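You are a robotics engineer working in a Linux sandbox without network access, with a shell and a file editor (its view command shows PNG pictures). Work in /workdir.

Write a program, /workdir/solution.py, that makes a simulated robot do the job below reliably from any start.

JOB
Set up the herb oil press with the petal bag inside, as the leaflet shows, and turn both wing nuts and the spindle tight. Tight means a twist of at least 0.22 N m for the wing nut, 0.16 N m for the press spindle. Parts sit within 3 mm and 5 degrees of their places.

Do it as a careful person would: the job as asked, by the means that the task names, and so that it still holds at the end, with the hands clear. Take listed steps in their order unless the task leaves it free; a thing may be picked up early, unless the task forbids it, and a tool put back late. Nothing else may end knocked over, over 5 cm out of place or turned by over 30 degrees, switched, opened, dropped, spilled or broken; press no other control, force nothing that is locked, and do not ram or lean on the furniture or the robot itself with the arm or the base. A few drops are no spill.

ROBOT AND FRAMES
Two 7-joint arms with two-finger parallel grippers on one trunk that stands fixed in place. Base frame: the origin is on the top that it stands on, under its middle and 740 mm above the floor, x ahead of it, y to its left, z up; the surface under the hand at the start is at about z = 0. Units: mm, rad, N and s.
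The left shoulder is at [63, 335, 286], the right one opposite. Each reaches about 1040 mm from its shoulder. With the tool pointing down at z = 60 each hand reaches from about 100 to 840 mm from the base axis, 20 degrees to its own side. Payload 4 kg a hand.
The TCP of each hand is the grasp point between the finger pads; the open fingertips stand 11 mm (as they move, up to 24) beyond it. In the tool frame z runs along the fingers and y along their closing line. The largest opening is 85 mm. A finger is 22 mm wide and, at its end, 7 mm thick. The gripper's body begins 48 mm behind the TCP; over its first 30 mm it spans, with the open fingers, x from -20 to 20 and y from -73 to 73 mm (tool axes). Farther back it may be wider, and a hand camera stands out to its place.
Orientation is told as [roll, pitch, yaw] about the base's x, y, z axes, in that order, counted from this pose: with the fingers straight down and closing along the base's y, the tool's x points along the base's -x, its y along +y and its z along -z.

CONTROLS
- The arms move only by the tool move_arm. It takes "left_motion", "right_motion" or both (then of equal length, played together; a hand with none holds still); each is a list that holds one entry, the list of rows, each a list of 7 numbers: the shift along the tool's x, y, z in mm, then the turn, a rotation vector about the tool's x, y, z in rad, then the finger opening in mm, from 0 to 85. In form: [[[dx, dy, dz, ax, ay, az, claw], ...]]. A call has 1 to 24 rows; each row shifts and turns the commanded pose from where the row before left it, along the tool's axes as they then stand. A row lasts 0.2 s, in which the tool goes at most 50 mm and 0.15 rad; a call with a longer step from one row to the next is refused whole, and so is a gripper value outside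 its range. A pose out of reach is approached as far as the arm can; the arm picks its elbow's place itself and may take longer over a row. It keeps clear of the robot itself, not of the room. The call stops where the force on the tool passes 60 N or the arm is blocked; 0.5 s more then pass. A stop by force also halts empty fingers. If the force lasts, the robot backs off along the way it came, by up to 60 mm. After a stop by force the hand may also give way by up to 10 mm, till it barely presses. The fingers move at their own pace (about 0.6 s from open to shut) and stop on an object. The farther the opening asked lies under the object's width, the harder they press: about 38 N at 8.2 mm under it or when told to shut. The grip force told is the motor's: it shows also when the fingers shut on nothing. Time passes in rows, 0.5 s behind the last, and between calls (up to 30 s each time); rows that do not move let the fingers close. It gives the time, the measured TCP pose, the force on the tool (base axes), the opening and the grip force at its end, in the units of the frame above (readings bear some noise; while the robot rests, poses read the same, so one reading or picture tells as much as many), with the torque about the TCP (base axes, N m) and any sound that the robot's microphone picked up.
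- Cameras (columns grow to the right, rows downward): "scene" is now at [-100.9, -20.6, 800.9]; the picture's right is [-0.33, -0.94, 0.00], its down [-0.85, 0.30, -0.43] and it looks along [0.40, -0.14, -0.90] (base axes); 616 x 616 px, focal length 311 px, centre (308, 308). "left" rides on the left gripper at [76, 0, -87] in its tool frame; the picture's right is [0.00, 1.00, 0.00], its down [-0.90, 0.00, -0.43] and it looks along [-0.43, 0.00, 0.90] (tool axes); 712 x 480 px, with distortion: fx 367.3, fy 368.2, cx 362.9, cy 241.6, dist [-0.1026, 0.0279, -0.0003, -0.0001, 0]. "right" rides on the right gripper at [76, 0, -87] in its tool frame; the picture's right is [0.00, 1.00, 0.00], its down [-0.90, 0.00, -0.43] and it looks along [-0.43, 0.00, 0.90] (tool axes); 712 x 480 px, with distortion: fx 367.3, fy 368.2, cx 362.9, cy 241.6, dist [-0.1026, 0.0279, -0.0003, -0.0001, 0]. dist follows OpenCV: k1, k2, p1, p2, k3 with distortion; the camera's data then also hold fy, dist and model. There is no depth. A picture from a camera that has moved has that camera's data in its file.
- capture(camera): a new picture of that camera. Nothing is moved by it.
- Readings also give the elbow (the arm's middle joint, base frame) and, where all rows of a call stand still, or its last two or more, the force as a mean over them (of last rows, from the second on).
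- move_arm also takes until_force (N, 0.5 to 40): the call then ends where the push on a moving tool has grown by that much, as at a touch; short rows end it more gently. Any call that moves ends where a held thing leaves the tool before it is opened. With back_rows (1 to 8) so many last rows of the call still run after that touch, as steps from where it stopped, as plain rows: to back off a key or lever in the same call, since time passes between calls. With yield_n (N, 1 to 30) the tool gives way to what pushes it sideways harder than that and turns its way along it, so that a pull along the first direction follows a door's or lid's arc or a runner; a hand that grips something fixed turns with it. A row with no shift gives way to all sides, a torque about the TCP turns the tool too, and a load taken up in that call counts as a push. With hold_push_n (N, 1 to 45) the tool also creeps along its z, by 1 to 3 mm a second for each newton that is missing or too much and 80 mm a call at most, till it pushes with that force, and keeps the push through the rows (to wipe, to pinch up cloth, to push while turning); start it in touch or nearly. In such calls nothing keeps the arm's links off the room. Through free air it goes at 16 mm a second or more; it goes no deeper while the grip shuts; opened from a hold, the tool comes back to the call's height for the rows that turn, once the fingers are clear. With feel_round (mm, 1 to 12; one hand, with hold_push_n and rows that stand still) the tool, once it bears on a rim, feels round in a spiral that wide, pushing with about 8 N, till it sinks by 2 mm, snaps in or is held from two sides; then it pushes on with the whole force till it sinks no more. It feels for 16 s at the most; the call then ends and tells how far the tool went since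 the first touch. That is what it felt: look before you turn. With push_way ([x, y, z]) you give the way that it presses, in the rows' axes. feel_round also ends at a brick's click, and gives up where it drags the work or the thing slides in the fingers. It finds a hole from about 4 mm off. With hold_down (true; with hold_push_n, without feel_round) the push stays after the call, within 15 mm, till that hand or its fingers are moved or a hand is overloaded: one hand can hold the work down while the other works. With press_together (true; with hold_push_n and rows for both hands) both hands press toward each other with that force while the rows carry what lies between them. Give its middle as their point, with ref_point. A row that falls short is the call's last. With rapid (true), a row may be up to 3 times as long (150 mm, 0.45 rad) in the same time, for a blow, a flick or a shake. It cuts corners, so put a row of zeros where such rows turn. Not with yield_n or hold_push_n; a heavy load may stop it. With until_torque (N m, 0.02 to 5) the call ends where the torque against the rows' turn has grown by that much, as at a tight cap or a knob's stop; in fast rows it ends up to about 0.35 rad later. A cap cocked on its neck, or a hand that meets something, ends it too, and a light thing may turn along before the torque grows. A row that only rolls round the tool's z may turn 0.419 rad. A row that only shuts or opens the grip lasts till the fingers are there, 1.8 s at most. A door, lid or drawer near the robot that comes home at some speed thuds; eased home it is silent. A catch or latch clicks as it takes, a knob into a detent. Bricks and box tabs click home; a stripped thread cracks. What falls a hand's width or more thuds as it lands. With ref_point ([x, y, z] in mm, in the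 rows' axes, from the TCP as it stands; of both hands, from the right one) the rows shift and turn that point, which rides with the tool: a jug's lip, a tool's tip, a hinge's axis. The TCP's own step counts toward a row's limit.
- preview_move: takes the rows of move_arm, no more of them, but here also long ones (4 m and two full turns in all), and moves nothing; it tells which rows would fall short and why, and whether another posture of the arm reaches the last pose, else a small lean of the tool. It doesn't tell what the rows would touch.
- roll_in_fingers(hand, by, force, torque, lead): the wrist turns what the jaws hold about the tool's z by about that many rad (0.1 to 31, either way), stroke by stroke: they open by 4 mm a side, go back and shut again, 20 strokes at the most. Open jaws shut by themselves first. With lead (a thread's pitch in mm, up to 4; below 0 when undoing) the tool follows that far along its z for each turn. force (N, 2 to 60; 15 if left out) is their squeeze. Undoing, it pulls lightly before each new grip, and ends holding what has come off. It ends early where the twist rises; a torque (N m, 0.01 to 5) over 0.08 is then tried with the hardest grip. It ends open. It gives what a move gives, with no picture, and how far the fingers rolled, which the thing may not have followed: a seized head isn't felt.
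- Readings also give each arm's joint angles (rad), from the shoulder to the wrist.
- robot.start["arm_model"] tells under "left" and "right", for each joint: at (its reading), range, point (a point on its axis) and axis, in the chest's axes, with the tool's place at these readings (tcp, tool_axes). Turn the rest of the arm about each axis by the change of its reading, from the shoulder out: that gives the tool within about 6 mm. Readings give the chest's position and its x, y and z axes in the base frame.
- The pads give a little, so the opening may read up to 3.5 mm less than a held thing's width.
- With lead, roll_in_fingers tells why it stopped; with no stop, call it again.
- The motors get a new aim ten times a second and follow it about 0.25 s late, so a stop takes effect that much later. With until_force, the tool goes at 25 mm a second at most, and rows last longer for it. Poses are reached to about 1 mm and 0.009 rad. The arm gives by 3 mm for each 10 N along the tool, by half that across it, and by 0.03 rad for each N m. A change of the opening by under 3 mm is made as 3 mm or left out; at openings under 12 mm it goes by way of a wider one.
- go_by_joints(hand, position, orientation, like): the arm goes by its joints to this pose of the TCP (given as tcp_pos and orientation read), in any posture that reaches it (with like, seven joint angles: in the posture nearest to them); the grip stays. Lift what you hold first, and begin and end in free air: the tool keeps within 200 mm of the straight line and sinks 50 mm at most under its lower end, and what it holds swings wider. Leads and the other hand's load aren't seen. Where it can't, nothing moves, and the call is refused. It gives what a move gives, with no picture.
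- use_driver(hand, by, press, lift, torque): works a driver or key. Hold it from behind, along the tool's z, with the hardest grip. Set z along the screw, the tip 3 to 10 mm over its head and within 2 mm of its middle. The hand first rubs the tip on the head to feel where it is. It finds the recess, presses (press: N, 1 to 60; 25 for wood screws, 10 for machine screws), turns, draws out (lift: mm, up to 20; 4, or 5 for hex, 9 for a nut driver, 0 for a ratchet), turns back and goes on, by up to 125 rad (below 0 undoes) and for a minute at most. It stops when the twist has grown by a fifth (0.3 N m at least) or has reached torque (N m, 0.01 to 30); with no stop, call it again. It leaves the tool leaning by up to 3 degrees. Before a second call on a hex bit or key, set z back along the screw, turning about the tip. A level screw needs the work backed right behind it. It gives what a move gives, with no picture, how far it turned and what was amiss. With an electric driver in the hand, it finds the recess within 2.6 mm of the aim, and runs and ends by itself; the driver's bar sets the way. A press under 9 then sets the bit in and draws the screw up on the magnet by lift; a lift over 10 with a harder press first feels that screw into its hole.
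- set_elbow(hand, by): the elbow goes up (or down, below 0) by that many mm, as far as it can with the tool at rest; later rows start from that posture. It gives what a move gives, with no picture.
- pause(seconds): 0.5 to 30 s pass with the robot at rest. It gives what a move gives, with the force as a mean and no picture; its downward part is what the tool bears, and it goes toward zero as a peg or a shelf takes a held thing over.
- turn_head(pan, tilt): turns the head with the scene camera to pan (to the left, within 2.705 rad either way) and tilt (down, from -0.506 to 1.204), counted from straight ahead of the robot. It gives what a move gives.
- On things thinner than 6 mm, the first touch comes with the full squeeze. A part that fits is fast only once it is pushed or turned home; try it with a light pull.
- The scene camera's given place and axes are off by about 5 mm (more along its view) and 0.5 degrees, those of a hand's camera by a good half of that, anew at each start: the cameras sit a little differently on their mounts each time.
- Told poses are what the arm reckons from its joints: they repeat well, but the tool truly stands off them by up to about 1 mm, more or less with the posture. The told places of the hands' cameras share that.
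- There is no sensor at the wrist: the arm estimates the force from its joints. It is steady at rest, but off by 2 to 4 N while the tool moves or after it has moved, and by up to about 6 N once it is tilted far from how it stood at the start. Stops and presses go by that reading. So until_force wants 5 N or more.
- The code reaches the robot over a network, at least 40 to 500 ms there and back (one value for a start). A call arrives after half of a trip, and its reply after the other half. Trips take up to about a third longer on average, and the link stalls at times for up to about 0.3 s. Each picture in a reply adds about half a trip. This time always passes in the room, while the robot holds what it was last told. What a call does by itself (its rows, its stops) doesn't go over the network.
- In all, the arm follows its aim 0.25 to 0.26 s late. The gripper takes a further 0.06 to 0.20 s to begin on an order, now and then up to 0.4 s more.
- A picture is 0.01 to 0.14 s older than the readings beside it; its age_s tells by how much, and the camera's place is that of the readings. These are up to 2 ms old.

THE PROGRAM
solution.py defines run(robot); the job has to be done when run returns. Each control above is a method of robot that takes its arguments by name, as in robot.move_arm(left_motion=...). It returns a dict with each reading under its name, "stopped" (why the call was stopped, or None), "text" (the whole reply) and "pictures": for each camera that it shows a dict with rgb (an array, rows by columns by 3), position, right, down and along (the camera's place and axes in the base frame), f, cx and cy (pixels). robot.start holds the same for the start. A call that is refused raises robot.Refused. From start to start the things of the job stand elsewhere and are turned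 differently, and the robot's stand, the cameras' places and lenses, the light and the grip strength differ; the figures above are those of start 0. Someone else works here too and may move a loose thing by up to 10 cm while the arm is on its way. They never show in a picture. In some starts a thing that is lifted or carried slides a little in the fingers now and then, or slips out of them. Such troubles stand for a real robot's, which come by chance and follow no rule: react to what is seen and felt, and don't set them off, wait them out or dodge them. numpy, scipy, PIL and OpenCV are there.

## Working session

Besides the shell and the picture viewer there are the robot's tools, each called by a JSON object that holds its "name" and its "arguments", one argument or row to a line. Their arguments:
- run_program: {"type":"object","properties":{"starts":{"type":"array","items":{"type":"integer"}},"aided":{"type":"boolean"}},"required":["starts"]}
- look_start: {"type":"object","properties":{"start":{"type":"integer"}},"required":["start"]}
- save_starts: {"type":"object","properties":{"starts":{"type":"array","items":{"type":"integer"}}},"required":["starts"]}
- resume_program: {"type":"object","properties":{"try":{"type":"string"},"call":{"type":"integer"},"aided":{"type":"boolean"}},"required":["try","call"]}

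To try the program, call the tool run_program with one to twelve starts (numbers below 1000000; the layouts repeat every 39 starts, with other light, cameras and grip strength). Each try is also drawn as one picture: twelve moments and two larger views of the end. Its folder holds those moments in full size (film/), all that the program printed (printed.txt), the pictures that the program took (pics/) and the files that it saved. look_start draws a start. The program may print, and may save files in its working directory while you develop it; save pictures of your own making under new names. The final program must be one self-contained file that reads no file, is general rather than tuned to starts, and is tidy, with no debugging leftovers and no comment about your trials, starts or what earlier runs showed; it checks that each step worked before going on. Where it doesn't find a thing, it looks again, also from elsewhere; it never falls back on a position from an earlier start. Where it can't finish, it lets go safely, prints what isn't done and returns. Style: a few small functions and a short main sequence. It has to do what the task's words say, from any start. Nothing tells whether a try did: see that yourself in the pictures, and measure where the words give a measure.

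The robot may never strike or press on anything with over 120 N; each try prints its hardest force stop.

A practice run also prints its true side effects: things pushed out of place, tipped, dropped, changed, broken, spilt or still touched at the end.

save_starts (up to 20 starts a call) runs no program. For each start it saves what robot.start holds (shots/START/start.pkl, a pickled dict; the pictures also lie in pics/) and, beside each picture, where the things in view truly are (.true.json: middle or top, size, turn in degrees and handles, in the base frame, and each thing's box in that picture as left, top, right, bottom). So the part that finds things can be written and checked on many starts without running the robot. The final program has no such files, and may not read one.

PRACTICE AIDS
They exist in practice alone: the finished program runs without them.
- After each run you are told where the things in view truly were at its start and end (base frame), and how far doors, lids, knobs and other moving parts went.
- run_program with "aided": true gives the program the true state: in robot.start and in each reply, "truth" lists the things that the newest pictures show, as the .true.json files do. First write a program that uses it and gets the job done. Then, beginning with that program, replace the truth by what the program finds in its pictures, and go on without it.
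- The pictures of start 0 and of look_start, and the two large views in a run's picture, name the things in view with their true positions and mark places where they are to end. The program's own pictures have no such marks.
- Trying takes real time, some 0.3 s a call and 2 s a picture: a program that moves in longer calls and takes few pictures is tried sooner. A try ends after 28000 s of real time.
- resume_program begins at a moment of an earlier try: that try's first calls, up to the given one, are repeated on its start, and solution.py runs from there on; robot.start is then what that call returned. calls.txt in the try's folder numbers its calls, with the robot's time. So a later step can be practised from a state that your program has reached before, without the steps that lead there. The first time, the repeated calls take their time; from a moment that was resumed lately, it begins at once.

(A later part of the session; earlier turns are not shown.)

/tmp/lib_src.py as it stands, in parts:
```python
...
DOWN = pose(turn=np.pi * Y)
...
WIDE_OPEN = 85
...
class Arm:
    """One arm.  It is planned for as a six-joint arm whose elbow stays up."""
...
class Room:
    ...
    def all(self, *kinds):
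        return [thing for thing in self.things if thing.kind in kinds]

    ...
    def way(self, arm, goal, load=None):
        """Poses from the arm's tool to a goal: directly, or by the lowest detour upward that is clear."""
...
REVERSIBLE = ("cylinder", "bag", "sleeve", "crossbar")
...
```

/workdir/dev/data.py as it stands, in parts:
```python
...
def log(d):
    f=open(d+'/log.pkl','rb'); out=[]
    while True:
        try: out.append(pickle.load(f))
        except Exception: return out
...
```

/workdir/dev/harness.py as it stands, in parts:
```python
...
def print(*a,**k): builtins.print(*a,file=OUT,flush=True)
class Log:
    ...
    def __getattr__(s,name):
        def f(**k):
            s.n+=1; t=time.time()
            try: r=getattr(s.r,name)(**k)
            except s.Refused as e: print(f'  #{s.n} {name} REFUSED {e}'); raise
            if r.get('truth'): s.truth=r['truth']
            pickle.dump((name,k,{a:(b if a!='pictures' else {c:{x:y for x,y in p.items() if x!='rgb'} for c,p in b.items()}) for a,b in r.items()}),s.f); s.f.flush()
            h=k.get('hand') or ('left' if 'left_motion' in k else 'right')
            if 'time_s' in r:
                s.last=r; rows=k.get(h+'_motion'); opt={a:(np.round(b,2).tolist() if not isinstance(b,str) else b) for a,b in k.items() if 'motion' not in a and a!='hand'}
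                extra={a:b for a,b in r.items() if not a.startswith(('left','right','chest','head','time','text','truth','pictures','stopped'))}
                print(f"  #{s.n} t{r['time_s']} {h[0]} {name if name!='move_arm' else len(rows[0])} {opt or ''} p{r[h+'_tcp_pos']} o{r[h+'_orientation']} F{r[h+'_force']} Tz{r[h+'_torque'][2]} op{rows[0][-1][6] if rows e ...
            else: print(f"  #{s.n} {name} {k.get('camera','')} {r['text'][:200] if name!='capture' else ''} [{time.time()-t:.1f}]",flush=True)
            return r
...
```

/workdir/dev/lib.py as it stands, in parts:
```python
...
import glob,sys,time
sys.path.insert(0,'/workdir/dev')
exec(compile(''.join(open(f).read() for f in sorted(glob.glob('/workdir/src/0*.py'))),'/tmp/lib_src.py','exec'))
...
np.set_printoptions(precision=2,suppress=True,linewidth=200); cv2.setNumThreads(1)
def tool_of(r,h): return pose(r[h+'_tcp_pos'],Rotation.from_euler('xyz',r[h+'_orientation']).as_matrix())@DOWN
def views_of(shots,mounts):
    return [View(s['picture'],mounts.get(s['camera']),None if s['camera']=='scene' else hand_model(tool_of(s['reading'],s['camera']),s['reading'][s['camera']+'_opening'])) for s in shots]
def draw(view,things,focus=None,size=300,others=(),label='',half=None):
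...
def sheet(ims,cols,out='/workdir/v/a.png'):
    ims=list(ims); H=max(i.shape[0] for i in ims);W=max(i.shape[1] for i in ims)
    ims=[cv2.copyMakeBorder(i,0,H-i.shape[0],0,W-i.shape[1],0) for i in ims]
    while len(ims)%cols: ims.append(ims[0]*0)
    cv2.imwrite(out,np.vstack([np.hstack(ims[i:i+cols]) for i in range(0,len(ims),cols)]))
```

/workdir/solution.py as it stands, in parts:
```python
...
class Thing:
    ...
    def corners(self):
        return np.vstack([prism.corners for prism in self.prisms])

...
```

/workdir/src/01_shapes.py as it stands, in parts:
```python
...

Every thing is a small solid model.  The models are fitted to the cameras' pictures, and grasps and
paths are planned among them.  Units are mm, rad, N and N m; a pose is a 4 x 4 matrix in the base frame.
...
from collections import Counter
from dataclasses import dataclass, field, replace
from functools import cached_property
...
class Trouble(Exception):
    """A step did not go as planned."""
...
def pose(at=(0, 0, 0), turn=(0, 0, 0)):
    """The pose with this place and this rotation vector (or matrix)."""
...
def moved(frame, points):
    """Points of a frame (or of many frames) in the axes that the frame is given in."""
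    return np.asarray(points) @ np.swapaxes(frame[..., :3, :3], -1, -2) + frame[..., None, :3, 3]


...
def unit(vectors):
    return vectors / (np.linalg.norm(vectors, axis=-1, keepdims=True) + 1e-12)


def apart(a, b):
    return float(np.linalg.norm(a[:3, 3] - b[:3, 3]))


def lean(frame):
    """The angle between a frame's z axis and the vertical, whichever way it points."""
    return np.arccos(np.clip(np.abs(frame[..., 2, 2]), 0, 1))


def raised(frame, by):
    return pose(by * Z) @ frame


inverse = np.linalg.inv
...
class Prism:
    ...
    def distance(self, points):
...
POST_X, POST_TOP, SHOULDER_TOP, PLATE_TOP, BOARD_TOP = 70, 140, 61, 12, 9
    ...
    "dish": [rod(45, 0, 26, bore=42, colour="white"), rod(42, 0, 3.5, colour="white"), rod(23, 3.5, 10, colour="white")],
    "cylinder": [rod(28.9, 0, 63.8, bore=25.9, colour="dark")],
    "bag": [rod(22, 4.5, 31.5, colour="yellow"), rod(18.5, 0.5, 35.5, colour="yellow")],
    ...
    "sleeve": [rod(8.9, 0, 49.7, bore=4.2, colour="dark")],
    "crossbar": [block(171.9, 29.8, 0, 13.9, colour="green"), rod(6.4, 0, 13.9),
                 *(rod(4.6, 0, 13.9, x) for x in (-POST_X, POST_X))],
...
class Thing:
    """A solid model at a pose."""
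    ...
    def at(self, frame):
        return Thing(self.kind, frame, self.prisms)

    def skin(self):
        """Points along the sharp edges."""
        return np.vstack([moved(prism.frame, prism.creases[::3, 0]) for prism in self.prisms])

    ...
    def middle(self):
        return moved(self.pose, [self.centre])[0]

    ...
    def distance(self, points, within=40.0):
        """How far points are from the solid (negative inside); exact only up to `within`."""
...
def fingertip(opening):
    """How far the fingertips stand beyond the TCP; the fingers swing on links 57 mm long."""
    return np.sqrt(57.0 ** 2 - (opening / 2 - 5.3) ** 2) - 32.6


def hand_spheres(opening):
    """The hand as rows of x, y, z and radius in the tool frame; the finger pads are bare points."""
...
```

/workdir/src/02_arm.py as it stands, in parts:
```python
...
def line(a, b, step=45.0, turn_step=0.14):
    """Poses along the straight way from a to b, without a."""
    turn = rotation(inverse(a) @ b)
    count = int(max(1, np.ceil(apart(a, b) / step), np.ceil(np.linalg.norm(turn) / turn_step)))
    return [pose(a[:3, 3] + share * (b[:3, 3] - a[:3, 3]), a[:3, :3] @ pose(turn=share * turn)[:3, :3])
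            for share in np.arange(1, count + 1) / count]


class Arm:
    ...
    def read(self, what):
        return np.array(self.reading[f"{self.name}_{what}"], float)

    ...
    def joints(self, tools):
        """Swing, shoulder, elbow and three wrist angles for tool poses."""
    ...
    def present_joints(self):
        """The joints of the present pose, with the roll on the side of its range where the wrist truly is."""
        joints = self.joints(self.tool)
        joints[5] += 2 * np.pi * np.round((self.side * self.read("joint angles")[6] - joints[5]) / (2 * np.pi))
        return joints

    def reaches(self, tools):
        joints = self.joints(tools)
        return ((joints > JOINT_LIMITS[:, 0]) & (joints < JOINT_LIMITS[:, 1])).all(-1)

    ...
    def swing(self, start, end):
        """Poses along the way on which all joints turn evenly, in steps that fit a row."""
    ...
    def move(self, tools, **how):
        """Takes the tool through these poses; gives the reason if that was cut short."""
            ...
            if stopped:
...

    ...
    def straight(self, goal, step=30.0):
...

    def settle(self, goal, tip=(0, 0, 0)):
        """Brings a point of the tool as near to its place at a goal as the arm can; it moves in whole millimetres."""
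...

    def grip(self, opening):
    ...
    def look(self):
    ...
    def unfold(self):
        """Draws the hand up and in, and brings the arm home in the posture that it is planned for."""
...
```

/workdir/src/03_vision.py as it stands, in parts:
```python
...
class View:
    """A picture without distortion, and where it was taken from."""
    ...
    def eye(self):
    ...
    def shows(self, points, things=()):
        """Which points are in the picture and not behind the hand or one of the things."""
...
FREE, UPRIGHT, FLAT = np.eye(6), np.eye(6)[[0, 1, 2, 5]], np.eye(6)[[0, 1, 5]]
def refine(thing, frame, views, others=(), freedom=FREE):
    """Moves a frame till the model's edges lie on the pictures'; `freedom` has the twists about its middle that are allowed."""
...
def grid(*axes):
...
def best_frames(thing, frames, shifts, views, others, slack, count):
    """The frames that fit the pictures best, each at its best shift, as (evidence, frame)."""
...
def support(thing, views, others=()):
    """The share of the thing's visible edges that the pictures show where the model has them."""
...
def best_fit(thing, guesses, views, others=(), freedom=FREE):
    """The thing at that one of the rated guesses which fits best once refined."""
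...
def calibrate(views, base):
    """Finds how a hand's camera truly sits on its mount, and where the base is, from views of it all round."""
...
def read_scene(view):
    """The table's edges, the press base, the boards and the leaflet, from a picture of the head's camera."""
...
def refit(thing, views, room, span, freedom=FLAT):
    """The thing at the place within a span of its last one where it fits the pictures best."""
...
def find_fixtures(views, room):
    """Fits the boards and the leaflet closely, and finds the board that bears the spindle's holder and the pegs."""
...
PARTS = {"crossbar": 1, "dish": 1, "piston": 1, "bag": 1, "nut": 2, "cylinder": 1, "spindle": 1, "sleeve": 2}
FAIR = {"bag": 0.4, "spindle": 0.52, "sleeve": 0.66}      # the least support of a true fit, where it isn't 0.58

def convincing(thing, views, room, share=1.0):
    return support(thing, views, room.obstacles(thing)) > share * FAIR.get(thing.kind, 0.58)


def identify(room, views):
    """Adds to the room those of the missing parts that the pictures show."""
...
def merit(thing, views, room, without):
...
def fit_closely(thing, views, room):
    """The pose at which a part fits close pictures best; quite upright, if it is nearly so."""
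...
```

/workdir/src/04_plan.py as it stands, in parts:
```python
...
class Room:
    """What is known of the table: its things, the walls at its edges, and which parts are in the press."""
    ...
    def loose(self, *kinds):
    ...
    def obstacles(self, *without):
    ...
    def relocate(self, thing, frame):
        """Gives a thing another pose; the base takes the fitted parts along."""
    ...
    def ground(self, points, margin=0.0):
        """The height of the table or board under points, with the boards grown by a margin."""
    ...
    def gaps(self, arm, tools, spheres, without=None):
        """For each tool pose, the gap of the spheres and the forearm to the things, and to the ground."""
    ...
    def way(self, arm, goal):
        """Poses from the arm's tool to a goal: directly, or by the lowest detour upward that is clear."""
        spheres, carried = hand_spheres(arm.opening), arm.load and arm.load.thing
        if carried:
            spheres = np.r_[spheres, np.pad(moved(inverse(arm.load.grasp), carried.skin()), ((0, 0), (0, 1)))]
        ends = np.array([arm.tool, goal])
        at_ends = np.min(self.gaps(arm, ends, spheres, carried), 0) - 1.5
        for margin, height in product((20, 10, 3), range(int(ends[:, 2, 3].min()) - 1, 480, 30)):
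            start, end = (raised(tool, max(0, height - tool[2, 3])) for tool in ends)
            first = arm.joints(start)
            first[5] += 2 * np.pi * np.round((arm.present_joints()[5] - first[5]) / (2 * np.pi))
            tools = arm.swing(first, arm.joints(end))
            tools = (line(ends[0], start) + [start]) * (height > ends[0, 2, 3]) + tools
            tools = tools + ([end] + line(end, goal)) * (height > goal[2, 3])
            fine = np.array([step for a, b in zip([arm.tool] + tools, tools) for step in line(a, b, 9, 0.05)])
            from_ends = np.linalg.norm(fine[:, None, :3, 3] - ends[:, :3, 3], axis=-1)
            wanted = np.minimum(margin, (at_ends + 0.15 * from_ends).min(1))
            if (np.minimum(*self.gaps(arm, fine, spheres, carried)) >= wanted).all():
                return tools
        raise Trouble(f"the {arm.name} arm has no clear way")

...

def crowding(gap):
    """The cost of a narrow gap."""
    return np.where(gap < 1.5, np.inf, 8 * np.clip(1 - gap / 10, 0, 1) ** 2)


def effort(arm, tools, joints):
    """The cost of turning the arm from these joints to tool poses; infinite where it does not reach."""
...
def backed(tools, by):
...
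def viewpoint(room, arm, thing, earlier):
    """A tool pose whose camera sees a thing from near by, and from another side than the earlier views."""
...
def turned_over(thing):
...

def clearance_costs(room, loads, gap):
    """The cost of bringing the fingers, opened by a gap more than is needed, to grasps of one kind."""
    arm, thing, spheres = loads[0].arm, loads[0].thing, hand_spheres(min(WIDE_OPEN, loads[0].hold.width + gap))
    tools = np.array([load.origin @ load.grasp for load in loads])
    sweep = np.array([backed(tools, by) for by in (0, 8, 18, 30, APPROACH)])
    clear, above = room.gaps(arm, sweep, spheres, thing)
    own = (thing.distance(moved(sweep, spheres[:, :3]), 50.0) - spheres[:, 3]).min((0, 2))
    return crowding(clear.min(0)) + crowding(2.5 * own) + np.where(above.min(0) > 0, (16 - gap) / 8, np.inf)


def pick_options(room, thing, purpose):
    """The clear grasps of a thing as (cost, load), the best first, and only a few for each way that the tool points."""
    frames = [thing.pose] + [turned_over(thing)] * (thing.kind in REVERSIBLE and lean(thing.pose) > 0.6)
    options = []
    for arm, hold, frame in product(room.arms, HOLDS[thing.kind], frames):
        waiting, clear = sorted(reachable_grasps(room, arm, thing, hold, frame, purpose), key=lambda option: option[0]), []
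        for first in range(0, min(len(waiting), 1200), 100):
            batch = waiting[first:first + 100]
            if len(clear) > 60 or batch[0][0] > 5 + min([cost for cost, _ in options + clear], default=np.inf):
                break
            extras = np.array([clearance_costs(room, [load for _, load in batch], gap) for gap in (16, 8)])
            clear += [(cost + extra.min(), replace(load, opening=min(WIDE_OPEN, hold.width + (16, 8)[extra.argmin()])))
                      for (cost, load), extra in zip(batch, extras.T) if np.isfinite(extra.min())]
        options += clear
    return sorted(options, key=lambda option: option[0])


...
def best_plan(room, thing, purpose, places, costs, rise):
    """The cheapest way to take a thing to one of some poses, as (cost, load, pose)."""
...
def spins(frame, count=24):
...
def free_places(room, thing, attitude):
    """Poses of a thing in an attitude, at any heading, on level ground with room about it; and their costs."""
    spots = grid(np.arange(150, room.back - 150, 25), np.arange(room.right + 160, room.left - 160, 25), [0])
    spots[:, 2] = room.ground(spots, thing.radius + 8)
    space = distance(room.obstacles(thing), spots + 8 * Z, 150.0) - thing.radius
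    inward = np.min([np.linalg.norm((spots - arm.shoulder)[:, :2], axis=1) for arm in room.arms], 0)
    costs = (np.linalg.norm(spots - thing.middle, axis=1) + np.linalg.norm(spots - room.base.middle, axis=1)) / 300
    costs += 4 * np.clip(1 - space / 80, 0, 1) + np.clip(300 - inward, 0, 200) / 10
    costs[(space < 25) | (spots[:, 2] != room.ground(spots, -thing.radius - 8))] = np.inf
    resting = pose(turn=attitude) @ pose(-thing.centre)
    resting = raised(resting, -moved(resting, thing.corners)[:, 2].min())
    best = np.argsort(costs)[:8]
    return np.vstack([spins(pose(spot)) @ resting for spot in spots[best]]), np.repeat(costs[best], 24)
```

```bash
cd /workdir && cat > src/05_job.py <<'E'


# ---------------------------------------------------------------- finding things

def views_round(room, arm, centre, height, aside, rolls):
    """Pictures from above a place, with the hand rolled to several sides of it."""
    heading, views = np.arctan2(*(centre - arm.shoulder)[1::-1]) + np.pi, []
    arm.opening = WIDE_OPEN
    for roll in rolls:
        tool = pose((*centre[:2], height), (heading + roll) * Z) @ DOWN @ pose(aside * X)
        if arm.reaches(tool) and np.min(room.gaps(arm, tool, hand_spheres(WIDE_OPEN))) > 15:
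            room.go(arm, tool)
            views.append(arm.look())
    return views


def nearest_arm(room, point):
    return min(room.arms, key=lambda arm: np.linalg.norm(point - arm.shoulder))


def overview(room, centre):
    return views_round(room, nearest_arm(room, centre), centre, 313, 60, (-2.1, 0, 2.1))


def head_view(robot, pan=0.0):
    robot.turn_head(pan=pan, tilt=1.1)
    return View(robot.capture(camera="scene")["pictures"]["scene"])


def get_ready(robot, arms):
    """Finds the table, the base and the boards, and how the hands' cameras truly sit; then the parts."""
    for arm in arms:
        arm.unfold()
    for pan in (0.0, 0.3, -0.3):
        room = read_scene(head_view(robot, pan))
        room.arms, first_guess, views = arms, room.base.pose, []
        room.things += [Thing("column", pose((*place[:2], 0))) for place in (0 * Z, *(arm.shoulder for arm in arms))]
        for arm, board in zip(arms, sorted(room.all("board"), key=lambda board: -board.middle[1])):
            views += overview(room, board.middle + 50 * X)
            if not calibrate(views_round(room, arm, room.base.middle, 200, 0, (2.25, 0.75, -0.75, -2.25)), room.base):
                break
        else:
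            for thing in room.all("board", "leaflet"):
                thing.pose = pose((room.base.pose - first_guess)[:3, 3]) @ thing.pose
            find_fixtures(views, room)
            identify(room, views)
            return room
    raise Trouble("the press base was not found")


def find_base(room):
    """Makes sure of the base's place, and looks for it with the head if it is not there."""
    for span in (12, 30):
        arm = nearest_arm(room, room.base.middle)
        views = views_round(room, arm, room.base.middle, 260, 0, (-1.2, 1.2))
        base = refit(room.base, views, room, span)
        if support(base, views, room.obstacles(room.base)) > 0.55:
            return room.relocate(room.base, base.pose)
        room.go(arm, arm.home)
        seen = read_scene(head_view(arm.robot)).base.pose
        room.relocate(room.base, max(spins(seen, 2), key=lambda frame: frame[:3, 0] @ room.base.pose[:3, 0]))
    raise Trouble("the press base is not to be found any more")


def look_again(room, kind, hints):
    """Finds the loose parts anew: about the hints and the boards, and if a kind is still missing, all over the table."""
    inside = np.array([(220, room.right + 200, 0), (room.back - 220, room.left - 200, 0)])
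    rounds = [[*hints, *(board.middle + 50 * X for board in room.all("board"))],
              [room.base.middle], grid(inside[:, 0], np.linspace(*inside[:, 1], 4), [0])]
    views = []
    for centres in rounds:
        for centre in sorted(np.clip(centres, *inside), key=lambda centre: -centre[1]):
            views += overview(room, centre)
        room.things = [thing for thing in room.things if thing not in room.loose(*PARTS)]
        identify(room, views)
        if room.loose(kind):
            return
    raise Trouble(f"no {kind} is to be seen")


def inspect(room, arm, thing):
    """Looks at a thing from two sides and fits it closely."""
    views, arm.opening = [], WIDE_OPEN
    for _ in range(2):
        room.go(arm, viewpoint(room, arm, thing, views))
        views.append(arm.look())
    frame = fit_closely(thing, views, room) if thing.kind in PARTS else refit(thing, views, room, 6, UPRIGHT).pose
    if not convincing(thing.at(frame), views, room, 0.85, thing):
        raise Trouble(f"the {thing.kind} is not where it was")
    thing.pose = frame
    return views


# ---------------------------------------------------------------- picking up and putting down

def holding(arm):
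    return arm.load is not None and abs(arm.read("opening") - arm.load.opening) < 2.5


def pick(room, load, views):
    arm, thing = load.arm, load.thing
    thing.pose, arm.opening = load.origin, load.opening
    room.go(arm, backed(thing.pose @ load.grasp, APPROACH))
    last = arm.look()
    if not convincing(refit(thing, [last], room, 3, UPRIGHT), [last], room, 0.7, thing):
        raise Trouble(f"the {thing.kind} has been moved")
    thing.pose = refine(thing, thing.pose, [*views, last], room.obstacles(thing), FREE if lean(thing.pose) > 1e-3 else UPRIGHT)
    goal = thing.pose @ load.grasp
    arm.straight(backed(goal, 25))
    arm.move(line(arm.tool, goal, 5), until_force=8)
    if apart(arm.tool, goal) > 4:
        raise Trouble(f"something is in the way of the {thing.kind}")
    arm.settle(goal)
    width = arm.grip(load.hold.width - load.hold.squeeze)
    if abs(width - load.hold.width) > 3 + 2 * (load.hold.steepest < 0):
        raise Trouble(f"the fingers did not get the {thing.kind}")
    off = (inverse(goal) @ arm.tool)[:3, 3] * (1, 0, 1)
    arm.load = replace(load, origin=thing.pose, grasp=load.grasp @ pose(off), opening=width)
    arm.straight(raised(arm.tool, APPROACH), 12)


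def check_grasp(room, arm, view):
    """Sees whether the held thing has slid between the pads, and corrects the grasp."""
    load, tool = arm.load, arm.tool
    if not holding(arm):
        raise Trouble(f"the {load.thing.kind} has slipped out of the fingers")
    thing, others = load.thing, room.obstacles(load.thing)
    thing.pose = tool @ inverse(load.grasp)
    turns = np.array([tool @ pose(turn=angle * Y) @ inverse(load.grasp) for angle in np.linspace(-0.3, 0.3, 9)])
    slides = grid(np.arange(-9, 10, 1.5), [0], np.arange(-6, 13, 1.5)) @ tool[:3, :3].T
    freedom = np.array([(*tool[:3, 0], 0, 0, 0), (*tool[:3, 2], 0, 0, 0), (0, 0, 0, *tool[:3, 1])])
    slid = best_fit(thing, [(0, thing.pose), *best_frames(thing, turns, slides, [view], others, 1, 4)], [view], others, freedom)
    expected, found = (merit(fit, [view], room, thing) for fit in (thing, slid))
    if found > 0 and expected < 0.7 * found:
        thing.pose, load.grasp = slid.pose, inverse(slid.pose) @ tool


PROBES = sorted(grid(np.arange(-4, 5, 2), np.arange(-4, 5, 2), [0]), key=np.linalg.norm)[:21]


def lower(arm, place, mouth):
    """Lowers the held thing till it rests; where it catches at the mouth that lies above the place, tries round about."""
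    load = arm.load
    goal, foot = place @ load.grasp, inverse(load.grasp)[:3, 3]
    arm.settle(raised(goal, mouth + 4), foot)
    for probe in PROBES if mouth else PROBES[:1]:
        above = pose(probe) @ goal
        back_up = [raised(arm.tool, 5), raised(above, arm.tool[2, 3] - goal[2, 3] + 5)] if probe.any() else [arm.tool]
        arm.move(back_up + line(back_up[-1], raised(above, -4), 3 + 2 * (mouth > 50)), until_force=6)
        if not holding(arm):
            raise Trouble(f"the {load.thing.kind} has slipped out of the fingers")
        if arm.tool[2, 3] - goal[2, 3] < (max(2.5, mouth / 3) if mouth else 5):
            return
    raise Trouble(f"the {load.thing.kind} does not go in")


def release(arm, opening=None):
    load = arm.load
    load.thing.pose, arm.load = arm.tool @ inverse(load.grasp), None
    arm.grip(opening or load.hold.width + 10)


def withdraw(arm):
    arm.straight(backed(arm.tool, APPROACH), 15)


def set_down(room, arm, place, mouth=0.0):
    room.go(arm, raised(place @ arm.load.grasp, mouth + 30))
    check_grasp(room, arm, arm.look())
    lower(arm, place, mouth)
    release(arm)
    withdraw(arm)


def let_go(room, arm):
    """Frees a hand after a trouble: what it still holds is put back, or else let go where it rests."""
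    if holding(arm):
        with suppress(Trouble):
            arm.straight(raised(arm.tool, max(1, 165 - moved(arm.tool @ inverse(arm.load.grasp), arm.load.thing.corners)[:, 2].min())), 15)
            return set_down(room, arm, arm.load.origin)
    if holding(arm):
        arm.move(line(arm.tool, raised(arm.tool, 25 - arm.tool[2, 3]), 5), until_force=6)
    if arm.load:
        release(arm)
    arm.grip(max(arm.opening, arm.read("opening") + 8))
    arm.move(line(arm.tool, backed(arm.tool, APPROACH * (arm.tool[2, 3] < 200)), 15))


# ---------------------------------------------------------------- the steps of the leaflet

@dataclass
class Step:
    """A part and the heights of its foot: at the end, where it is lowered to, and where it meets what takes it."""
    name: str
    kind: str
    seat: float
    rest: float
    mouth: float
    x: float = 0.0
    pitch: float = 0.0


STEPS = [
    Step("the drip dish into the base's ring", "dish", 12, 12, 16.5),
    Step("the cylinder into the dish", "cylinder", 16, 16, 22),
    Step("the petal bag into the cylinder", "bag", 22, 68, 80),
    Step("the piston onto the bag", "piston", 58, 58, 80),
    *(Step("a sleeve onto a post", "sleeve", SHOULDER_TOP, SHOULDER_TOP, POST_TOP, x) for x in (POST_X, -POST_X)),
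    Step("the crossbar onto the sleeves", "crossbar", 111, 111, POST_TOP),
    *(Step("a wing nut onto a post, tight", "nut", 124.5, 131.5, POST_TOP, x, 1.25) for x in (POST_X, -POST_X)),
    Step("the spindle into the crossbar, tight", "spindle", 104.5, 120.5, 125, 0, 4),
]


def place_for(room, step, height):
    place = room.base.pose @ pose((step.x, 0, height))
    if step.kind in ("bag", "piston"):
        place[:2, 3] = room.all("cylinder")[0].middle[:2]
    return place


def next_move(room, thing, step):
    """How to go on with a part, as (purpose, load, place): into the press, or to where it can be taken better."""
    seats = spins(place_for(room, step, step.rest), 2 if thing.kind == "crossbar" else 24)
    fit = best_plan(room, thing, "fit", seats, 0, step.mouth - step.rest + 30)
    if fit[0] < FAIR_COST or fit[1] and lean(thing.pose) < 0.6:
        return "fit", *fit[1:]
    stands = (spins(room.all("holder")[0].pose), 0) if thing.kind == "spindle" else free_places(room, thing, np.eye(3))
    for purpose, places in (("stand", stands), ("shift", free_places(room, thing, thing.pose[:3, :3]))):
        _, load, place = best_plan(room, thing, purpose, *places, 58 if thing.kind == "spindle" else 30)
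        if load:
            return purpose, load, place
    raise Trouble(f"the {thing.kind} cannot be grasped")


FAIR_COST = 0
E
python3 - <<'E'
s=open('/workdir/src/01_shapes.py').read()
s=s.replace("from dataclasses import","from contextlib import suppress\nfrom dataclasses import")
open('/workdir/src/01_shapes.py','w').write(s)
s=open('/workdir/src/03_vision.py').read()
s=s.replace('''def convincing(thing, views, room, share=1.0):
    return support(thing, views, room.obstacles(thing)) > share * FAIR.get(thing.kind, 0.58)''','''def convincing(fit, views, room, share=1.0, instead_of=None):
    return support(fit, views, room.obstacles(instead_of)) > share * FAIR.get(fit.kind, 0.58)''')
open('/workdir/src/03_vision.py','w').write(s)
E
cat > /tmp/t10.py <<'E'
import sys,pickle,types; sys.path.insert(0,'/workdir/dev')
from lib import *
out={**pickle.load(open('/tmp/fits0.pkl','rb')),**pickle.load(open('/tmp/fits1.pkl','rb'))}
def put(arm,tool):
    r=dict(arm.reading); r[arm.name+'_tcp_pos']=tool[:3,3]; r[arm.name+'_orientation']=Rotation.from_matrix((tool@inverse(DOWN))[:3,:3]).as_euler('xyz'); r[arm.name+'_joint angles']=[0]*6+[arm.side*arm.joints(tool)[5]]; arm.reading=r
for d in list(out)[int(sys.argv[1])::int(sys.argv[2])]:
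    L=log(d); robot=types.SimpleNamespace(start=L[0][2]); things=[Thing(*t) for t in out[d][1]]; by=things[0].pose[1,3]
    room=Room(things,things[0].pose[0,3]+400,by-590,by+590,[Arm(robot,h) for h in('left','right')]); o=d[-7:]; t0=time.time(); worst=0
    for t in room.loose(*PARTS):
        if t.kind in REVERSIBLE and t.pose[2,2]<0: t.pose=turned_over(t)
        if lean(t.pose)<.2 and t.pose[2,2]>0: t.pose=pose(t.middle,np.arctan2(t.pose[1,0],t.pose[0,0])*Z)@pose(-t.centre)
        t.pose=raised(t.pose,max(0,(room.ground(moved(t.pose,t.skin()),-2)-moved(t.pose,t.skin())[:,2]).max()))
    for step in STEPS:
        th=room.loose(step.kind)[0]; o+=f' | {step.kind[:3]}{np.degrees(np.arccos(th.pose[2,2])):.0f}'
        for i in range(3):
            for a in room.arms: put(a,a.home); a.load=None
            try:
                t1=time.time(); purpose,ld,place=next_move(room,th,step); worst=max(worst,time.time()-t1); a=ld.arm; th.pose=ld.origin; tool=th.pose@ld.grasp
                o+=f" {'' if purpose=='fit' else purpose[:2]}{a.name[0].upper()}{np.degrees(lean(tool)):.0f}>{np.degrees(lean(place@ld.grasp)):.0f}"+('n' if ld.opening<ld.hold.width+9 else '')
                v=viewpoint(room,a,th,[]); put(a,v); a.opening=ld.opening; room.way(a,backed(tool,45)); put(a,raised(tool,45)); a.load=ld; a.opening=ld.hold.width
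                room.way(a,raised(place@ld.grasp,30+(step.mouth-step.rest)*(purpose=='fit')+28*(purpose=='stand' and th.kind=='spindle')))
            except Trouble as e: o+=f' !!{e}'; purpose='fit'
            if purpose=='fit': break
            th.pose=place
        th.pose=place_for(room,step,step.seat); room.fitted.append(th)
    print(o.replace('0>0','').replace('0 ',' ',0),f'{time.time()-t0:.0f}s {worst:.0f}',flush=True)
E
export OMP_NUM_THREADS=1; python3 /tmp/t10.py 0 2 > /tmp/o0 2>&1 & OMP_NUM_THREADS=1 python3 /tmp/t10.py 1 2 > /tmp/o1 2>&1; wait; cat /tmp/o0 /tmp/o1
```

```text
Traceback (most recent call last):
  File "/tmp/t10.py", line 20, in <module>
    v=viewpoint(room,a,th,[]); put(a,v); a.opening=ld.opening; room.way(a,backed(tool,45)); put(a,raised(tool,45)); a.load=ld; a.opening=ld.hold.width
                                                               ~~~~~~~~^^^^^^^^^^^^^^^^^^^
  File "/tmp/lib_src.py", line 852, in way
    tools = (line(ends[0], start) + [start]) * (height > ends[0, 2, 3]) + tools
            ~~~~~~~~~~~~~~~~~~~~~~~~~~~~~~~~~^~~~~~~~~~~~~~~~~~~~~~~~~~
TypeError: can't multiply sequence by non-int of type 'numpy.bool'
Traceback (most recent call last):
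  File "/tmp/t10.py", line 20, in <module>
    v=viewpoint(room,a,th,[]); put(a,v); a.opening=ld.opening; room.way(a,backed(tool,45)); put(a,raised(tool,45)); a.load=ld; a.opening=ld.hold.width
                                                               ~~~~~~~~^^^^^^^^^^^^^^^^^^^
  File "/tmp/lib_src.py", line 852, in way
    tools = (line(ends[0], start) + [start]) * (height > ends[0, 2, 3]) + tools
            ~~~~~~~~~~~~~~~~~~~~~~~~~~~~~~~~~^~~~~~~~~~~~~~~~~~~~~~~~~~
TypeError: can't multiply sequence by non-int of type 'numpy.bool'
```

```bash
cd /workdir && python3 - <<'E'
s=open('src/04_plan.py').read()
s=s.replace('''            tools = arm.swing(first, arm.joints(end))
            tools = (line(ends[0], start) + [start]) * (height > ends[0, 2, 3]) + tools
            tools = tools + ([end] + line(end, goal)) * (height > goal[2, 3])
''','''            up = [*line(ends[0], start), start] if height > ends[0, 2, 3] else []
            down = [end, *line(end, goal)] if height > goal[2, 3] else []
            tools = up + arm.swing(first, arm.joints(end)) + down
''')
s=s.replace('''    frames = [thing.pose] + [turned_over(thing)] * (thing.kind in REVERSIBLE and lean(thing.pose) > 0.6)
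''','''    frames = [thing.pose, turned_over(thing)] if thing.kind in REVERSIBLE and lean(thing.pose) > 0.6 else [thing.pose]
''')
open('src/04_plan.py','w').write(s)
E
export OMP_NUM_THREADS=1; python3 /tmp/t10.py 0 2 > /tmp/o0 2>&1 & OMP_NUM_THREADS=1 python3 /tmp/t10.py 1 2 > /tmp/o1 2>&1; wait; cat /tmp/o0 /tmp/o1
```

```text
_start1 | dis0 L15>15 | cyl0 L | bag68 stL26>45 L | pis0 L | sle90 stR38>52 !!the right arm has no clear way | sle0 R8>8 | cro0 R8>8 | nut90 !!the nut cannot be grasped | nut0 L | spi80 stR28>53 R 38s 6
start12 | dis0 R | cyl0 L15>15 | bag0 L | pis0 L | sle0 R | sle0 R8>8 | cro0 R | nut0 stL8>8 R | nut69 !!the nut cannot be grasped | spi79 !!the spindle cannot be grasped 43s 5
start19 | dis0 L | cyl15 L15>0 | bag29 L29>0 | pis0 L | sle0 R8>8 | sle0 R | cro0 R8>8 | nut0 stR15>15 R | nut0 stR30>30 R | spi67 stR1>68 R 37s 5
_start5 | dis0 R | cyl0 R | bag0 L | pis0 L | sle0 R8>8 | sle0 R23>23 | cro0 R | nut103 !!the nut cannot be grasped | nut90 !!the nut cannot be grasped | spi82 stR37>45 R 32s 6
start27 | dis0 R15>15 | cyl0 L | bag82 stL52>30 L | pis0 L | sle0 R | sle0 R | cro0 R8>8 | nut89 shR11>11 shR11>11 shR11>11 | nut90 !!the nut cannot be grasped | spi68 stR46>23 R 55s 9
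start14 | dis0 R | cyl0 R | bag0 R | pis0 L | sle0 R8>8 | sle0 R8>8 | cro0 R8>8 | nut92 stR40>53 R | nut88 shR2>2 shR2>2 shR2>2 | spi72 stR40>53 R 50s 6
_start2 | dis0 R | cyl0 R | bag22 L22>0 | pis15 L15>0 | sle0 R8>8 | sle0 R | cro0 R8>8 | nut89 stR44>45 R | nut0 stR30>30 R | spi66 stR43>23 R 37s 5
_start6 | dis0 R | cyl0 R | bag15 R15>0 | pis0 L | sle0 R8>8 | sle0 R8>8 | cro0 R15>15 | nut92 !!the nut cannot be grasped | nut92 !!the nut cannot be grasped | spi68 stR48>45 R 29s 5
_start4 | dis0 R | cyl0 L | bag0 L | pis0 R | sle89 shR15>15 shR1>1 shR1>1 | sle88 stL43>45 !!the left hand cannot get a look at the sleeve | cro0 R8>8 | nut92 !!the nut cannot be grasped | nut0 stR30>30 R | spi73 stR36>38 R 52s 9
start16 | dis0 L | cyl0 R | bag20 L2 | pis0 L8>8 | sle0 R8>8 | sle0 R8>8 | cro12 R12>0 | nut90 stR45>45 R | nut0 stR30>30 R | spi0 R 34s 5
start21 | dis0 R | cyl0 R | bag0 L | pis0 L | sle90 stR38>53 L | sle0 R | cro0 R8>8 | nut93 shR4>4 shR4>4 shR4>4 | nut0 stR30>30 R | spi73 stR43>30 R 54s 7
_start9 | dis0 L15>15 | cyl0 L | bag0 L8>8 | pis21 L21>0 | sle0 R | sle87 stR42>45 R | cro0 R8>8 | nut0 L | nut90 stR38>52 R | spi71 stR44>53 L 43s 7
_start0 | dis0 L | cyl0 L | bag0 R | pis0 L | sle0 R8>8 | sle0 R23>23 | cro0 R8>8 | nut90 !!the nut cannot be grasped | nut0 stR23>23 R | spi78 stR19>60 R 35s 5
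start18 | dis0 L | cyl15 L15>0 | bag0 L8>8 | pis0 R | sle0 R8>8 | sle0 R | cro15 R19>8 | nut89 !!the nut cannot be grasped | nut0 stR23>23 R | spi70 stR26>68 R 31s 5
_start3 | dis0 R | cyl0 R8>8 !!the right arm has no clear way | bag0 L | pis0 L | sle0 R | sle0 R | cro0 R8>8 | nut90 !!the nut cannot be grasped | nut0 stL15>15 !!the left arm has no clear way | spi69 stR39>30 R 38s 5
```

```bash
cd /workdir && cat > /tmp/t11.py <<'E'
import sys,pickle,types; sys.path.insert(0,'/workdir/dev')
from lib import *
out={**pickle.load(open('/tmp/fits0.pkl','rb')),**pickle.load(open('/tmp/fits1.pkl','rb'))}; ims=[]
for d,(M,things) in out.items():
    things=[Thing(*t) for t in things]; shots,tr=load(d); V=views_of(shots,M)[8:11]; room=Room(things,640,-700,700)
    for t in room.all('nut'):
        if lean(t.pose)<.5: continue
        P=moved(t.pose,t.skin()); near=sorted((o.distance(P,60.).min(),o.kind) for o in room.obstacles(t) if o.kind not in('sleeve','crossbar'))[0]
        c=min([x for x in tr if x['kind']=='nut'],key=lambda x:np.linalg.norm(t.middle-x['centre']))
        lab=f"{d[-3:]} t{c['tilt']:.0f} r{np.degrees(np.arcsin(abs(t.pose[2,0]))):.0f} z{c['centre'][2]:.0f} {near[1][:3]}{near[0]:.0f}"
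        print(lab,np.round(t.middle),f'hub z {t.pose[2,3]:.1f} dir {np.degrees(np.arctan2(t.pose[1,2],t.pose[0,2])):.0f}')
        v=max(V,key=lambda v:v.shows(P,room.obstacles(t)).mean()+abs(unit(v.eye-t.middle)@t.pose[:3,2])*.2); ims.append(draw(v,[],t,250,label=lab,half=55))
sheet(ims,6)
E
python3 /tmp/t11.py
```

```text
rt1 t90 r15 z18 peg6 [ 291. -319.   18.] hub z 18.5 dir 89
rt4 t90 r13 z18 peg24 [ 282. -450.   18.] hub z 18.1 dir -56
t12 t66 r30 z13 lea25 [ 420. -291.   12.] hub z 7.6 dir -118
t16 t90 r0 z18 peg0 [ 249. -468.   20.] hub z 19.6 dir -26
t21 t82 r3 z11 peg5 [ 302. -556.   12.] hub z 12.7 dir 101
rt5 t104 r40 z18 peg10 [ 323. -549.   18.] hub z 20.0 dir -128
rt5 t90 r14 z18 peg16 [ 332. -453.   19.] hub z 18.7 dir -114
rt9 t90 r0 z18 peg6 [ 298. -262.   19.] hub z 18.9 dir 112
t27 t90 r11 z18 peg9 [ 437. -259.   18.] hub z 17.4 dir 12
t27 t90 r19 z18 hol10 [ 420. -166.   19.] hub z 18.6 dir 74
rt0 t90 r13 z18 hol36 [ 335. -352.   19.] hub z 19.2 dir -56
t14 t90 r0 z18 nut30 [ 387. -456.   19.] hub z 19.4 dir -94
t14 t90 r1 z18 hol0 [ 386. -389.   19.] hub z 18.5 dir -18
t18 t90 r17 z9 bag60 [ 417. -472.    8.] hub z 7.7 dir -103
rt2 t90 r1 z18 hol36 [ 382. -449.   19.] hub z 18.7 dir -120
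rt3 t81 r8 z11 peg6 [ 339. -455.   10.] hub z 10.0 dir 83
rt6 t90 r13 z9 spi17 [ 417. -456.    8.] hub z 8.8 dir -98
rt6 t90 r13 z18 peg12 [ 264. -457.   17.] hub z 17.3 dir -44
```

View /workdir/v/a.png

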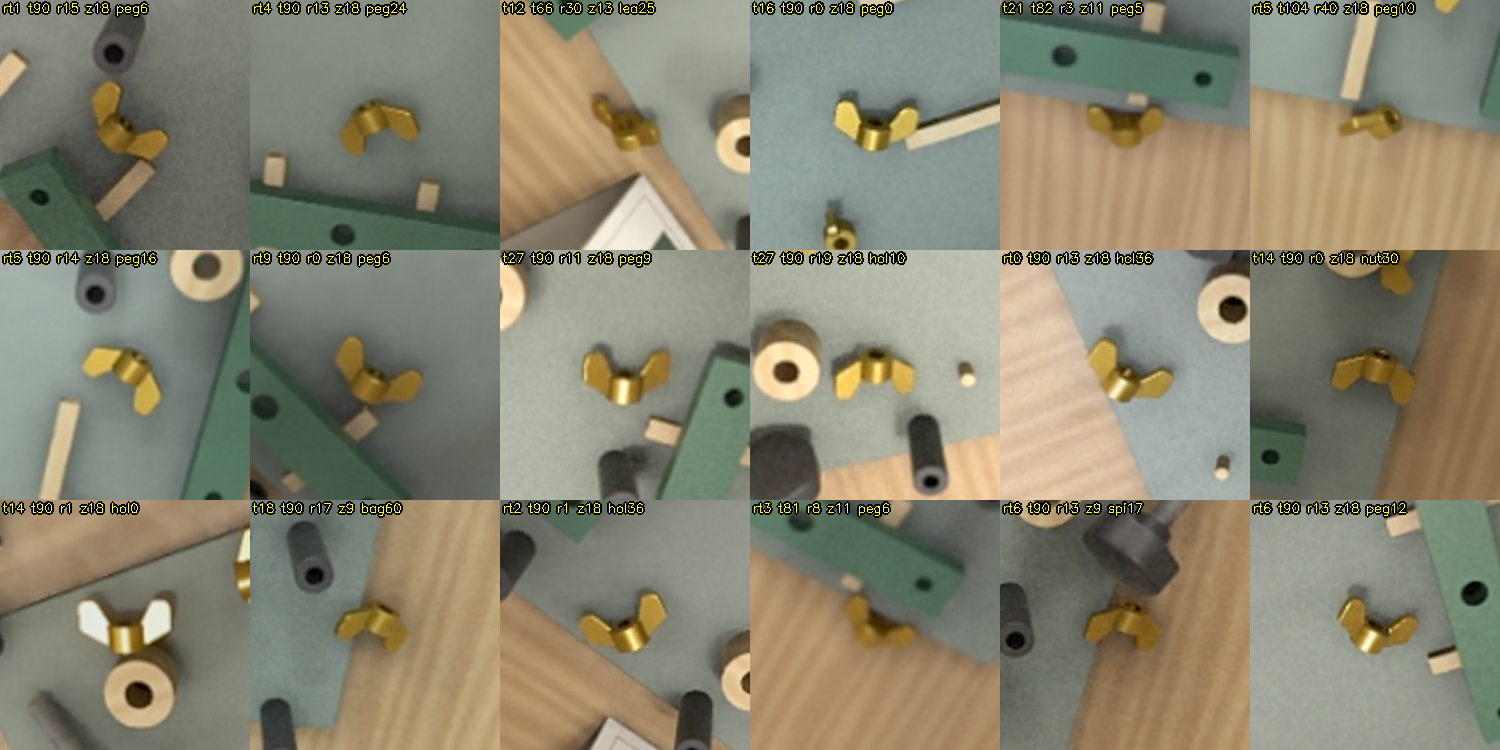

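```bash
cd /workdir && python3 - <<'E'
s=open('src/04_plan.py').read()
a=s.index('@dataclass\nclass Hold'); b=s.index('def clearance_costs')
s=s[:a]+'''@dataclass
class Hold:
    """Where the pads may take a part: how wide it is there, and between which heights on the axis of the hold's frame."""
    width: float
    low: float
    high: float
    steepest: float           # the largest angle of the tool to the axis with which the part is fitted; below 0: none
    bearings: tuple = ()      # the closing line's angles about the axis; any angle if there are none
    skew: float = 0.0         # how far the closing line may stray from them
    squeeze: float = 10.0     # how far under the width the fingers are told to go
    aside: float = 0.0        # how far from the axis the pads meet, along the closing line
    frame: np.ndarray = field(default_factory=pose)


ALONG, ACROSS = (0, np.pi), (np.pi / 2, -np.pi / 2)
HOLDS = {
    "dish": [Hold(4.5, 9, 26, 0.3, aside=42.8)],
    "cylinder": [Hold(58, 30, 64, 0.55)],
    "bag": [Hold(45, 21, 33, 0.3, squeeze=5)],
    "piston": [Hold(20, 16, 46, 0.55)],
    "sleeve": [Hold(18, 15, 50, 0.55)],
    "crossbar": [Hold(30, 1, 14, 0.3, ACROSS, frame=pose(along * X)) for along in (0, -30, 30)],
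    "nut": [Hold(18, 2, 12, 0, ACROSS), Hold(41.5, 9, 20.6, -1, ALONG, skew=0.4),
            *(Hold(18, -4, 4, -1, ACROSS, frame=pose(9 * Z, turn * X)) for turn in ACROSS)],
    "spindle": [Hold(41, 64, 82, 0, tuple(np.pi / 6 + np.arange(6) * np.pi / 3)), Hold(45, 64, 82, -1)],
}
REVERSIBLE = ("cylinder", "bag", "sleeve", "crossbar")
APPROACH = 45


@dataclass
class Load:
    """A planned or present grasp.  The thing is picked up at `origin`; `grasp` is the tool's pose in its frame."""
    arm: Arm
    thing: Thing
    hold: Hold
    origin: np.ndarray
    grasp: np.ndarray
    opening: float


def turned_over(thing):
    return thing.pose @ pose(thing.corners[:, 2].max() * Z, np.pi * X)


def bearings_for(frame, hold):
    """The closing line's angles about a hold's axis, and by how much each strays from the hold's own."""
    level = np.arctan2(frame[2, 0], -frame[2, 1]) if lean(frame) > 0.1 else 0.0
    if not hold.bearings:
        return [(level + angle, 0) for angle in ([0, np.pi] if lean(frame) > 0.9 else np.arange(16) * np.pi / 8)]
    to_level = np.clip(np.arctan(np.tan(level - hold.bearings[0])), -hold.skew, hold.skew) * (lean(frame) > 0.9)
    return [(angle + stray, stray) for angle in hold.bearings for stray in {0, to_level / 2, to_level}]


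def grasps(room, thing, origin, hold, steepest):
    """Tool poses at a hold, none deeper than the ground allows, and a cost for each that grows as the pads cover less."""
    frame, tip, length = origin @ hold.frame, fingertip(hold.width), hold.high - hold.low
    pitches = [pitch for pitch in np.radians(np.arange(-135, 136, 7.5)) if abs(pitch) < steepest]
    local = np.array([pose((0, hold.aside, height), pitch * Y) @ DOWN @ pose((depth - tip) * Z) for pitch in pitches
                      for height in np.arange(hold.low - 8 * abs(np.sin(pitch)) - 1, hold.high + 3, 3)
                      for depth in (0, 5, 10)[:1 + 2 * int(abs(pitch) > 0.2)]])
    bearings, strays = np.transpose(bearings_for(frame, hold))
    tools = frame @ np.array([pose(turn=(bearing - np.pi / 2) * Z) for bearing in bearings])[:, None] @ local
    tips = moved(tools, grid((-11, 11), np.outer((-1, 1), hold.width / 2 + np.array([0, 7, 15])).ravel(), [tip]))
    skin = moved(origin, thing.skin())
    hovering = np.clip((skin[:, 2] - room.ground(skin, -1)).min(), -2.5, 2.5)
    sunk = np.maximum(room.ground(tips, 2) + hovering + 0.3 - tips[..., 2], 0).max(-1)
    tools[..., :3, 3] -= tools[..., :3, 2] * (sunk / np.maximum(-tools[..., 2, 2], 0.2))[..., None]
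    contacts = moved(inverse(tools) @ frame, np.linspace(hold.low, hold.high, 12)[:, None] * Z) - tip * Z
    offsets = np.maximum(hold.width / 2 * np.abs(np.sin(strays)) - 2, 0)[:, None, None, None] * local[:, None, 0, :3]
    covered = [length * ((np.abs(side[..., 0]) < 10.5) & (np.abs(side[..., 2] + 17) < 16.5)).mean(-1)
               for side in (contacts + offsets, contacts - offsets)]
    costs = (4 * (1 - np.minimum(np.mean(covered, 0), 18) / min(length, 18)) + np.abs(contacts[..., 0].mean(-1)) / 20
             + np.maximum(-contacts[..., 2].max(-1) - 3, 0) / 5 + np.abs(strays)[:, None] + 0.3 * (sunk > 0))
    good = (np.min(covered, 0) > 2.5) & (np.max(covered, 0) >= 6)
    return tools[good], costs[good]


def reachable_grasps(room, arm, thing, hold, origin, purpose):
    """Grasps that serve a purpose ("fit", "stand" or "shift") as (cost, load), the best first."""
    steepest = {"fit": hold.steepest + 0.01, "stand": 1.2 * hold.frame[2, 2], "shift": np.pi}[purpose]
    if steepest < 0.005:
        return []
    tools, costs = grasps(room, thing, origin, hold, steepest)
    steep = np.arccos(np.clip(-tools[:, :3, 2] @ origin[:3, 2], -1, 1)) * (purpose != "shift")
    costs = costs + effort(arm, tools, arm.present_joints()) + np.abs(hold.frame[:3, 3]).sum() / 20 + steep + 2 * steep ** 2
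    usable = np.isfinite(costs) & arm.reaches(backed(tools, APPROACH)) & arm.reaches(raised(tools, APPROACH))
    return [(costs[i], Load(arm, thing, hold, origin, inverse(origin) @ tools[i], 0)) for i in np.argsort(costs) if usable[i]][:1200]


'''+s[b:]
s=s.replace('''        waiting, clear = sorted(reachable_grasps(room, arm, thing, hold, frame, purpose), key=lambda option: option[0]), []
        for first in range(0, min(len(waiting), 1200), 100):''','''        waiting, clear = reachable_grasps(room, arm, thing, hold, frame, purpose), []
        for first in range(0, len(waiting), 100):''')
s=s.replace("np.where(above.min(0) > 0, (16 - gap) / 8, np.inf)","np.where(above.min(0) > -3, (16 - gap) / 8, np.inf) + crowding(above[-1])")
s=s.replace('''    return np.vstack([spins(pose(spot)) @ resting for spot in spots[best]]), np.repeat(costs[best], 24)''','''    places = np.vstack([spins(pose(spot)) @ resting for spot in spots[best]])
    outward = unit(places[:, :2, 3] - nearest_arm(room, spots[best[0]]).shoulder[:2])
    return places, np.repeat(costs[best], 24) + 2 * (np.linalg.norm(places[:, :2, 2], axis=1) - (places[:, :2, 2] * outward).sum(1))''')
s=s.replace('''def crowding(gap):''','''def nearest_arm(room, point):
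    return min(room.arms, key=lambda arm: np.linalg.norm(point - arm.shoulder))


def crowding(gap):''')
open('src/04_plan.py','w').write(s)
s=open('src/05_job.py').read()
s=s.replace('''def nearest_arm(room, point):
    return min(room.arms, key=lambda arm: np.linalg.norm(point - arm.shoulder))


''','')
s=s.replace('''        return "fit", *fit[1:]''','''        return "fit", *fit''').replace("        _, load, place = best_plan","        cost, load, place = best_plan").replace("return purpose, load, place","return purpose, cost, load, place")
open('src/05_job.py','w').write(s)
s=open('/tmp/t10.py').read()
s=s.replace("purpose,ld,place=next","purpose,cost,ld,place=next").replace("else '')\n","else '')+(f'({cost:.0f})' if cost>6 else '')\n")
open('/tmp/t10.py','w').write(s)
E
export OMP_NUM_THREADS=1; python3 /tmp/t10.py 0 2 > /tmp/o0 2>&1 & OMP_NUM_THREADS=1 python3 /tmp/t10.py 1 2 > /tmp/o1 2>&1; wait; cat /tmp/o0 /tmp/o1 | sed 's/ | [a-z]*0 [LR] / /g; s/ | [a-z]*0 [LR] / /g'
```

```text
_start1 !!the right arm has no clear way | bag68 shL stL23>45(12) L | pis0 L8>8 | sle90 stR38>52(17) !!the right arm has no clear way | sle0 R8>8 | cro0 R8>7 | nut90 stR45>45(15) R | nut0 L(7) | spi80 stR28>53(11) R 46s 8
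start12 !!the right arm has no clear way | cyl0 L15>15 | sle0 R8>8 | nut0 stL8>8(8) R | nut69 stR47>23(10) R | spi79 !!the spindle cannot be grasped 45s 4
start19 | dis0 R8>8 | cyl15 L15>0 | bag29 L29>0 | sle0 R8>8 | cro0 R8>8 | nut0 stR15>15(6) R | nut0 stR30>30(9) R | spi67 stR1>68(13) R 29s 5
_start5 | dis0 L8>8 | pis0 L8>8 | sle0 R8>8 | sle0 R23>23 | nut103 shR13>13(6) shR13>13 shR13>13 | nut90 stR37>52(15) R | spi82 stR37>45(9) R 36s 7
start27 | dis0 L8>8 | bag82 stL52>30(9) L | pis0 L8>8 | nut89 stR22>67(19) R | nut90 shR11>11(10) shR11>11(8) shR11>11(8) | spi68 stR46>23 R 48s 6
start14 | dis0 L8>8 | pis0 L8>8 | sle0 R8>8 | sle0 R8>8 | cro0 R8>8 | nut92 shR2>2(8) shR2>2(7) shR2>2(7) | nut88 shR21>21(6) shR21>21 shR21>21 | spi72 stR38>60(12) R 56s 7
_start2 | dis0 L8>8 | bag22 L22>0 | pis15 L20>8 | sle0 R8>8 | cro0 R8>8 | nut89 stR44>45(15) R | nut0 stR30>30(9) R | spi66 stR43>23 R 30s 4
_start6 | dis0 L8>8 | bag15 R15>0 | pis0 L8>8 | sle0 R8>8 | sle0 R8>8 | cro0 R8>8 | nut92 shR7>7(8) shR2>2(7) shR2>2(7) | nut92 stR40>52(18) R | spi68 stR52>30(10) R 44s 5
_start4 | dis0 R8>8 | sle89 !!the sleeve cannot be grasped | sle88 stL43>45(13) !!the left hand cannot get a look at the sleeve | cro0 R8>8 | nut92 stR47>45(17) R | nut0 stR30>30(9) R | spi73 stR36>38(8) R 27s 4
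start16 | dis0 L8>8 | bag20 L2 | sle0 R8>8 | cro12 R12>0 | nut90 stR52>38(18) R | nut0 stR30>30(9) R 30s 5
start21 | dis0 L8>8 | pis0 L8>8 | sle90 stR45>45(14) L | cro0 R8>8 | nut93 shR4>4(7) shR3>3(7) shR3>3(7) | nut0 stR30>30(9) R | spi73 stR43>30(7) R 47s 9
_start9 | dis0 L15>15 | bag0 L8>8 | pis21 L14>7 | sle87 stR42>45(13) R | cro0 R8>8 | nut90 stR38>52(17) R | spi71 stL19>52(11) L 35s 6
_start0 | pis0 R | sle0 R8>8 | sle0 R23>23 | nut90 stR38>52(15) R | nut0 stR23>23(8) R | spi78 stR19>60(16) R 34s 5
start18 | dis0 L8>8 | cyl15 L15>0 | bag0 L8>8 | sle0 R8>8 | cro15 R19>7(7) | nut89 shR8>8(9) shR1>1(7) shR7>7(8) | nut0 stR23>23(8) R | spi70 stR26>68(13) R 45s 6
_start3 !!the right arm has no clear way | cyl0 R8>8 !!the right arm has no clear way | pis0 L8>8 | cro0 R8>8 | nut90 shR4>4(10) shR(6) shR(6) | nut0 stL15>15(9) !!the left arm has no clear way | spi69 stR39>30(7) R 55s 9
```

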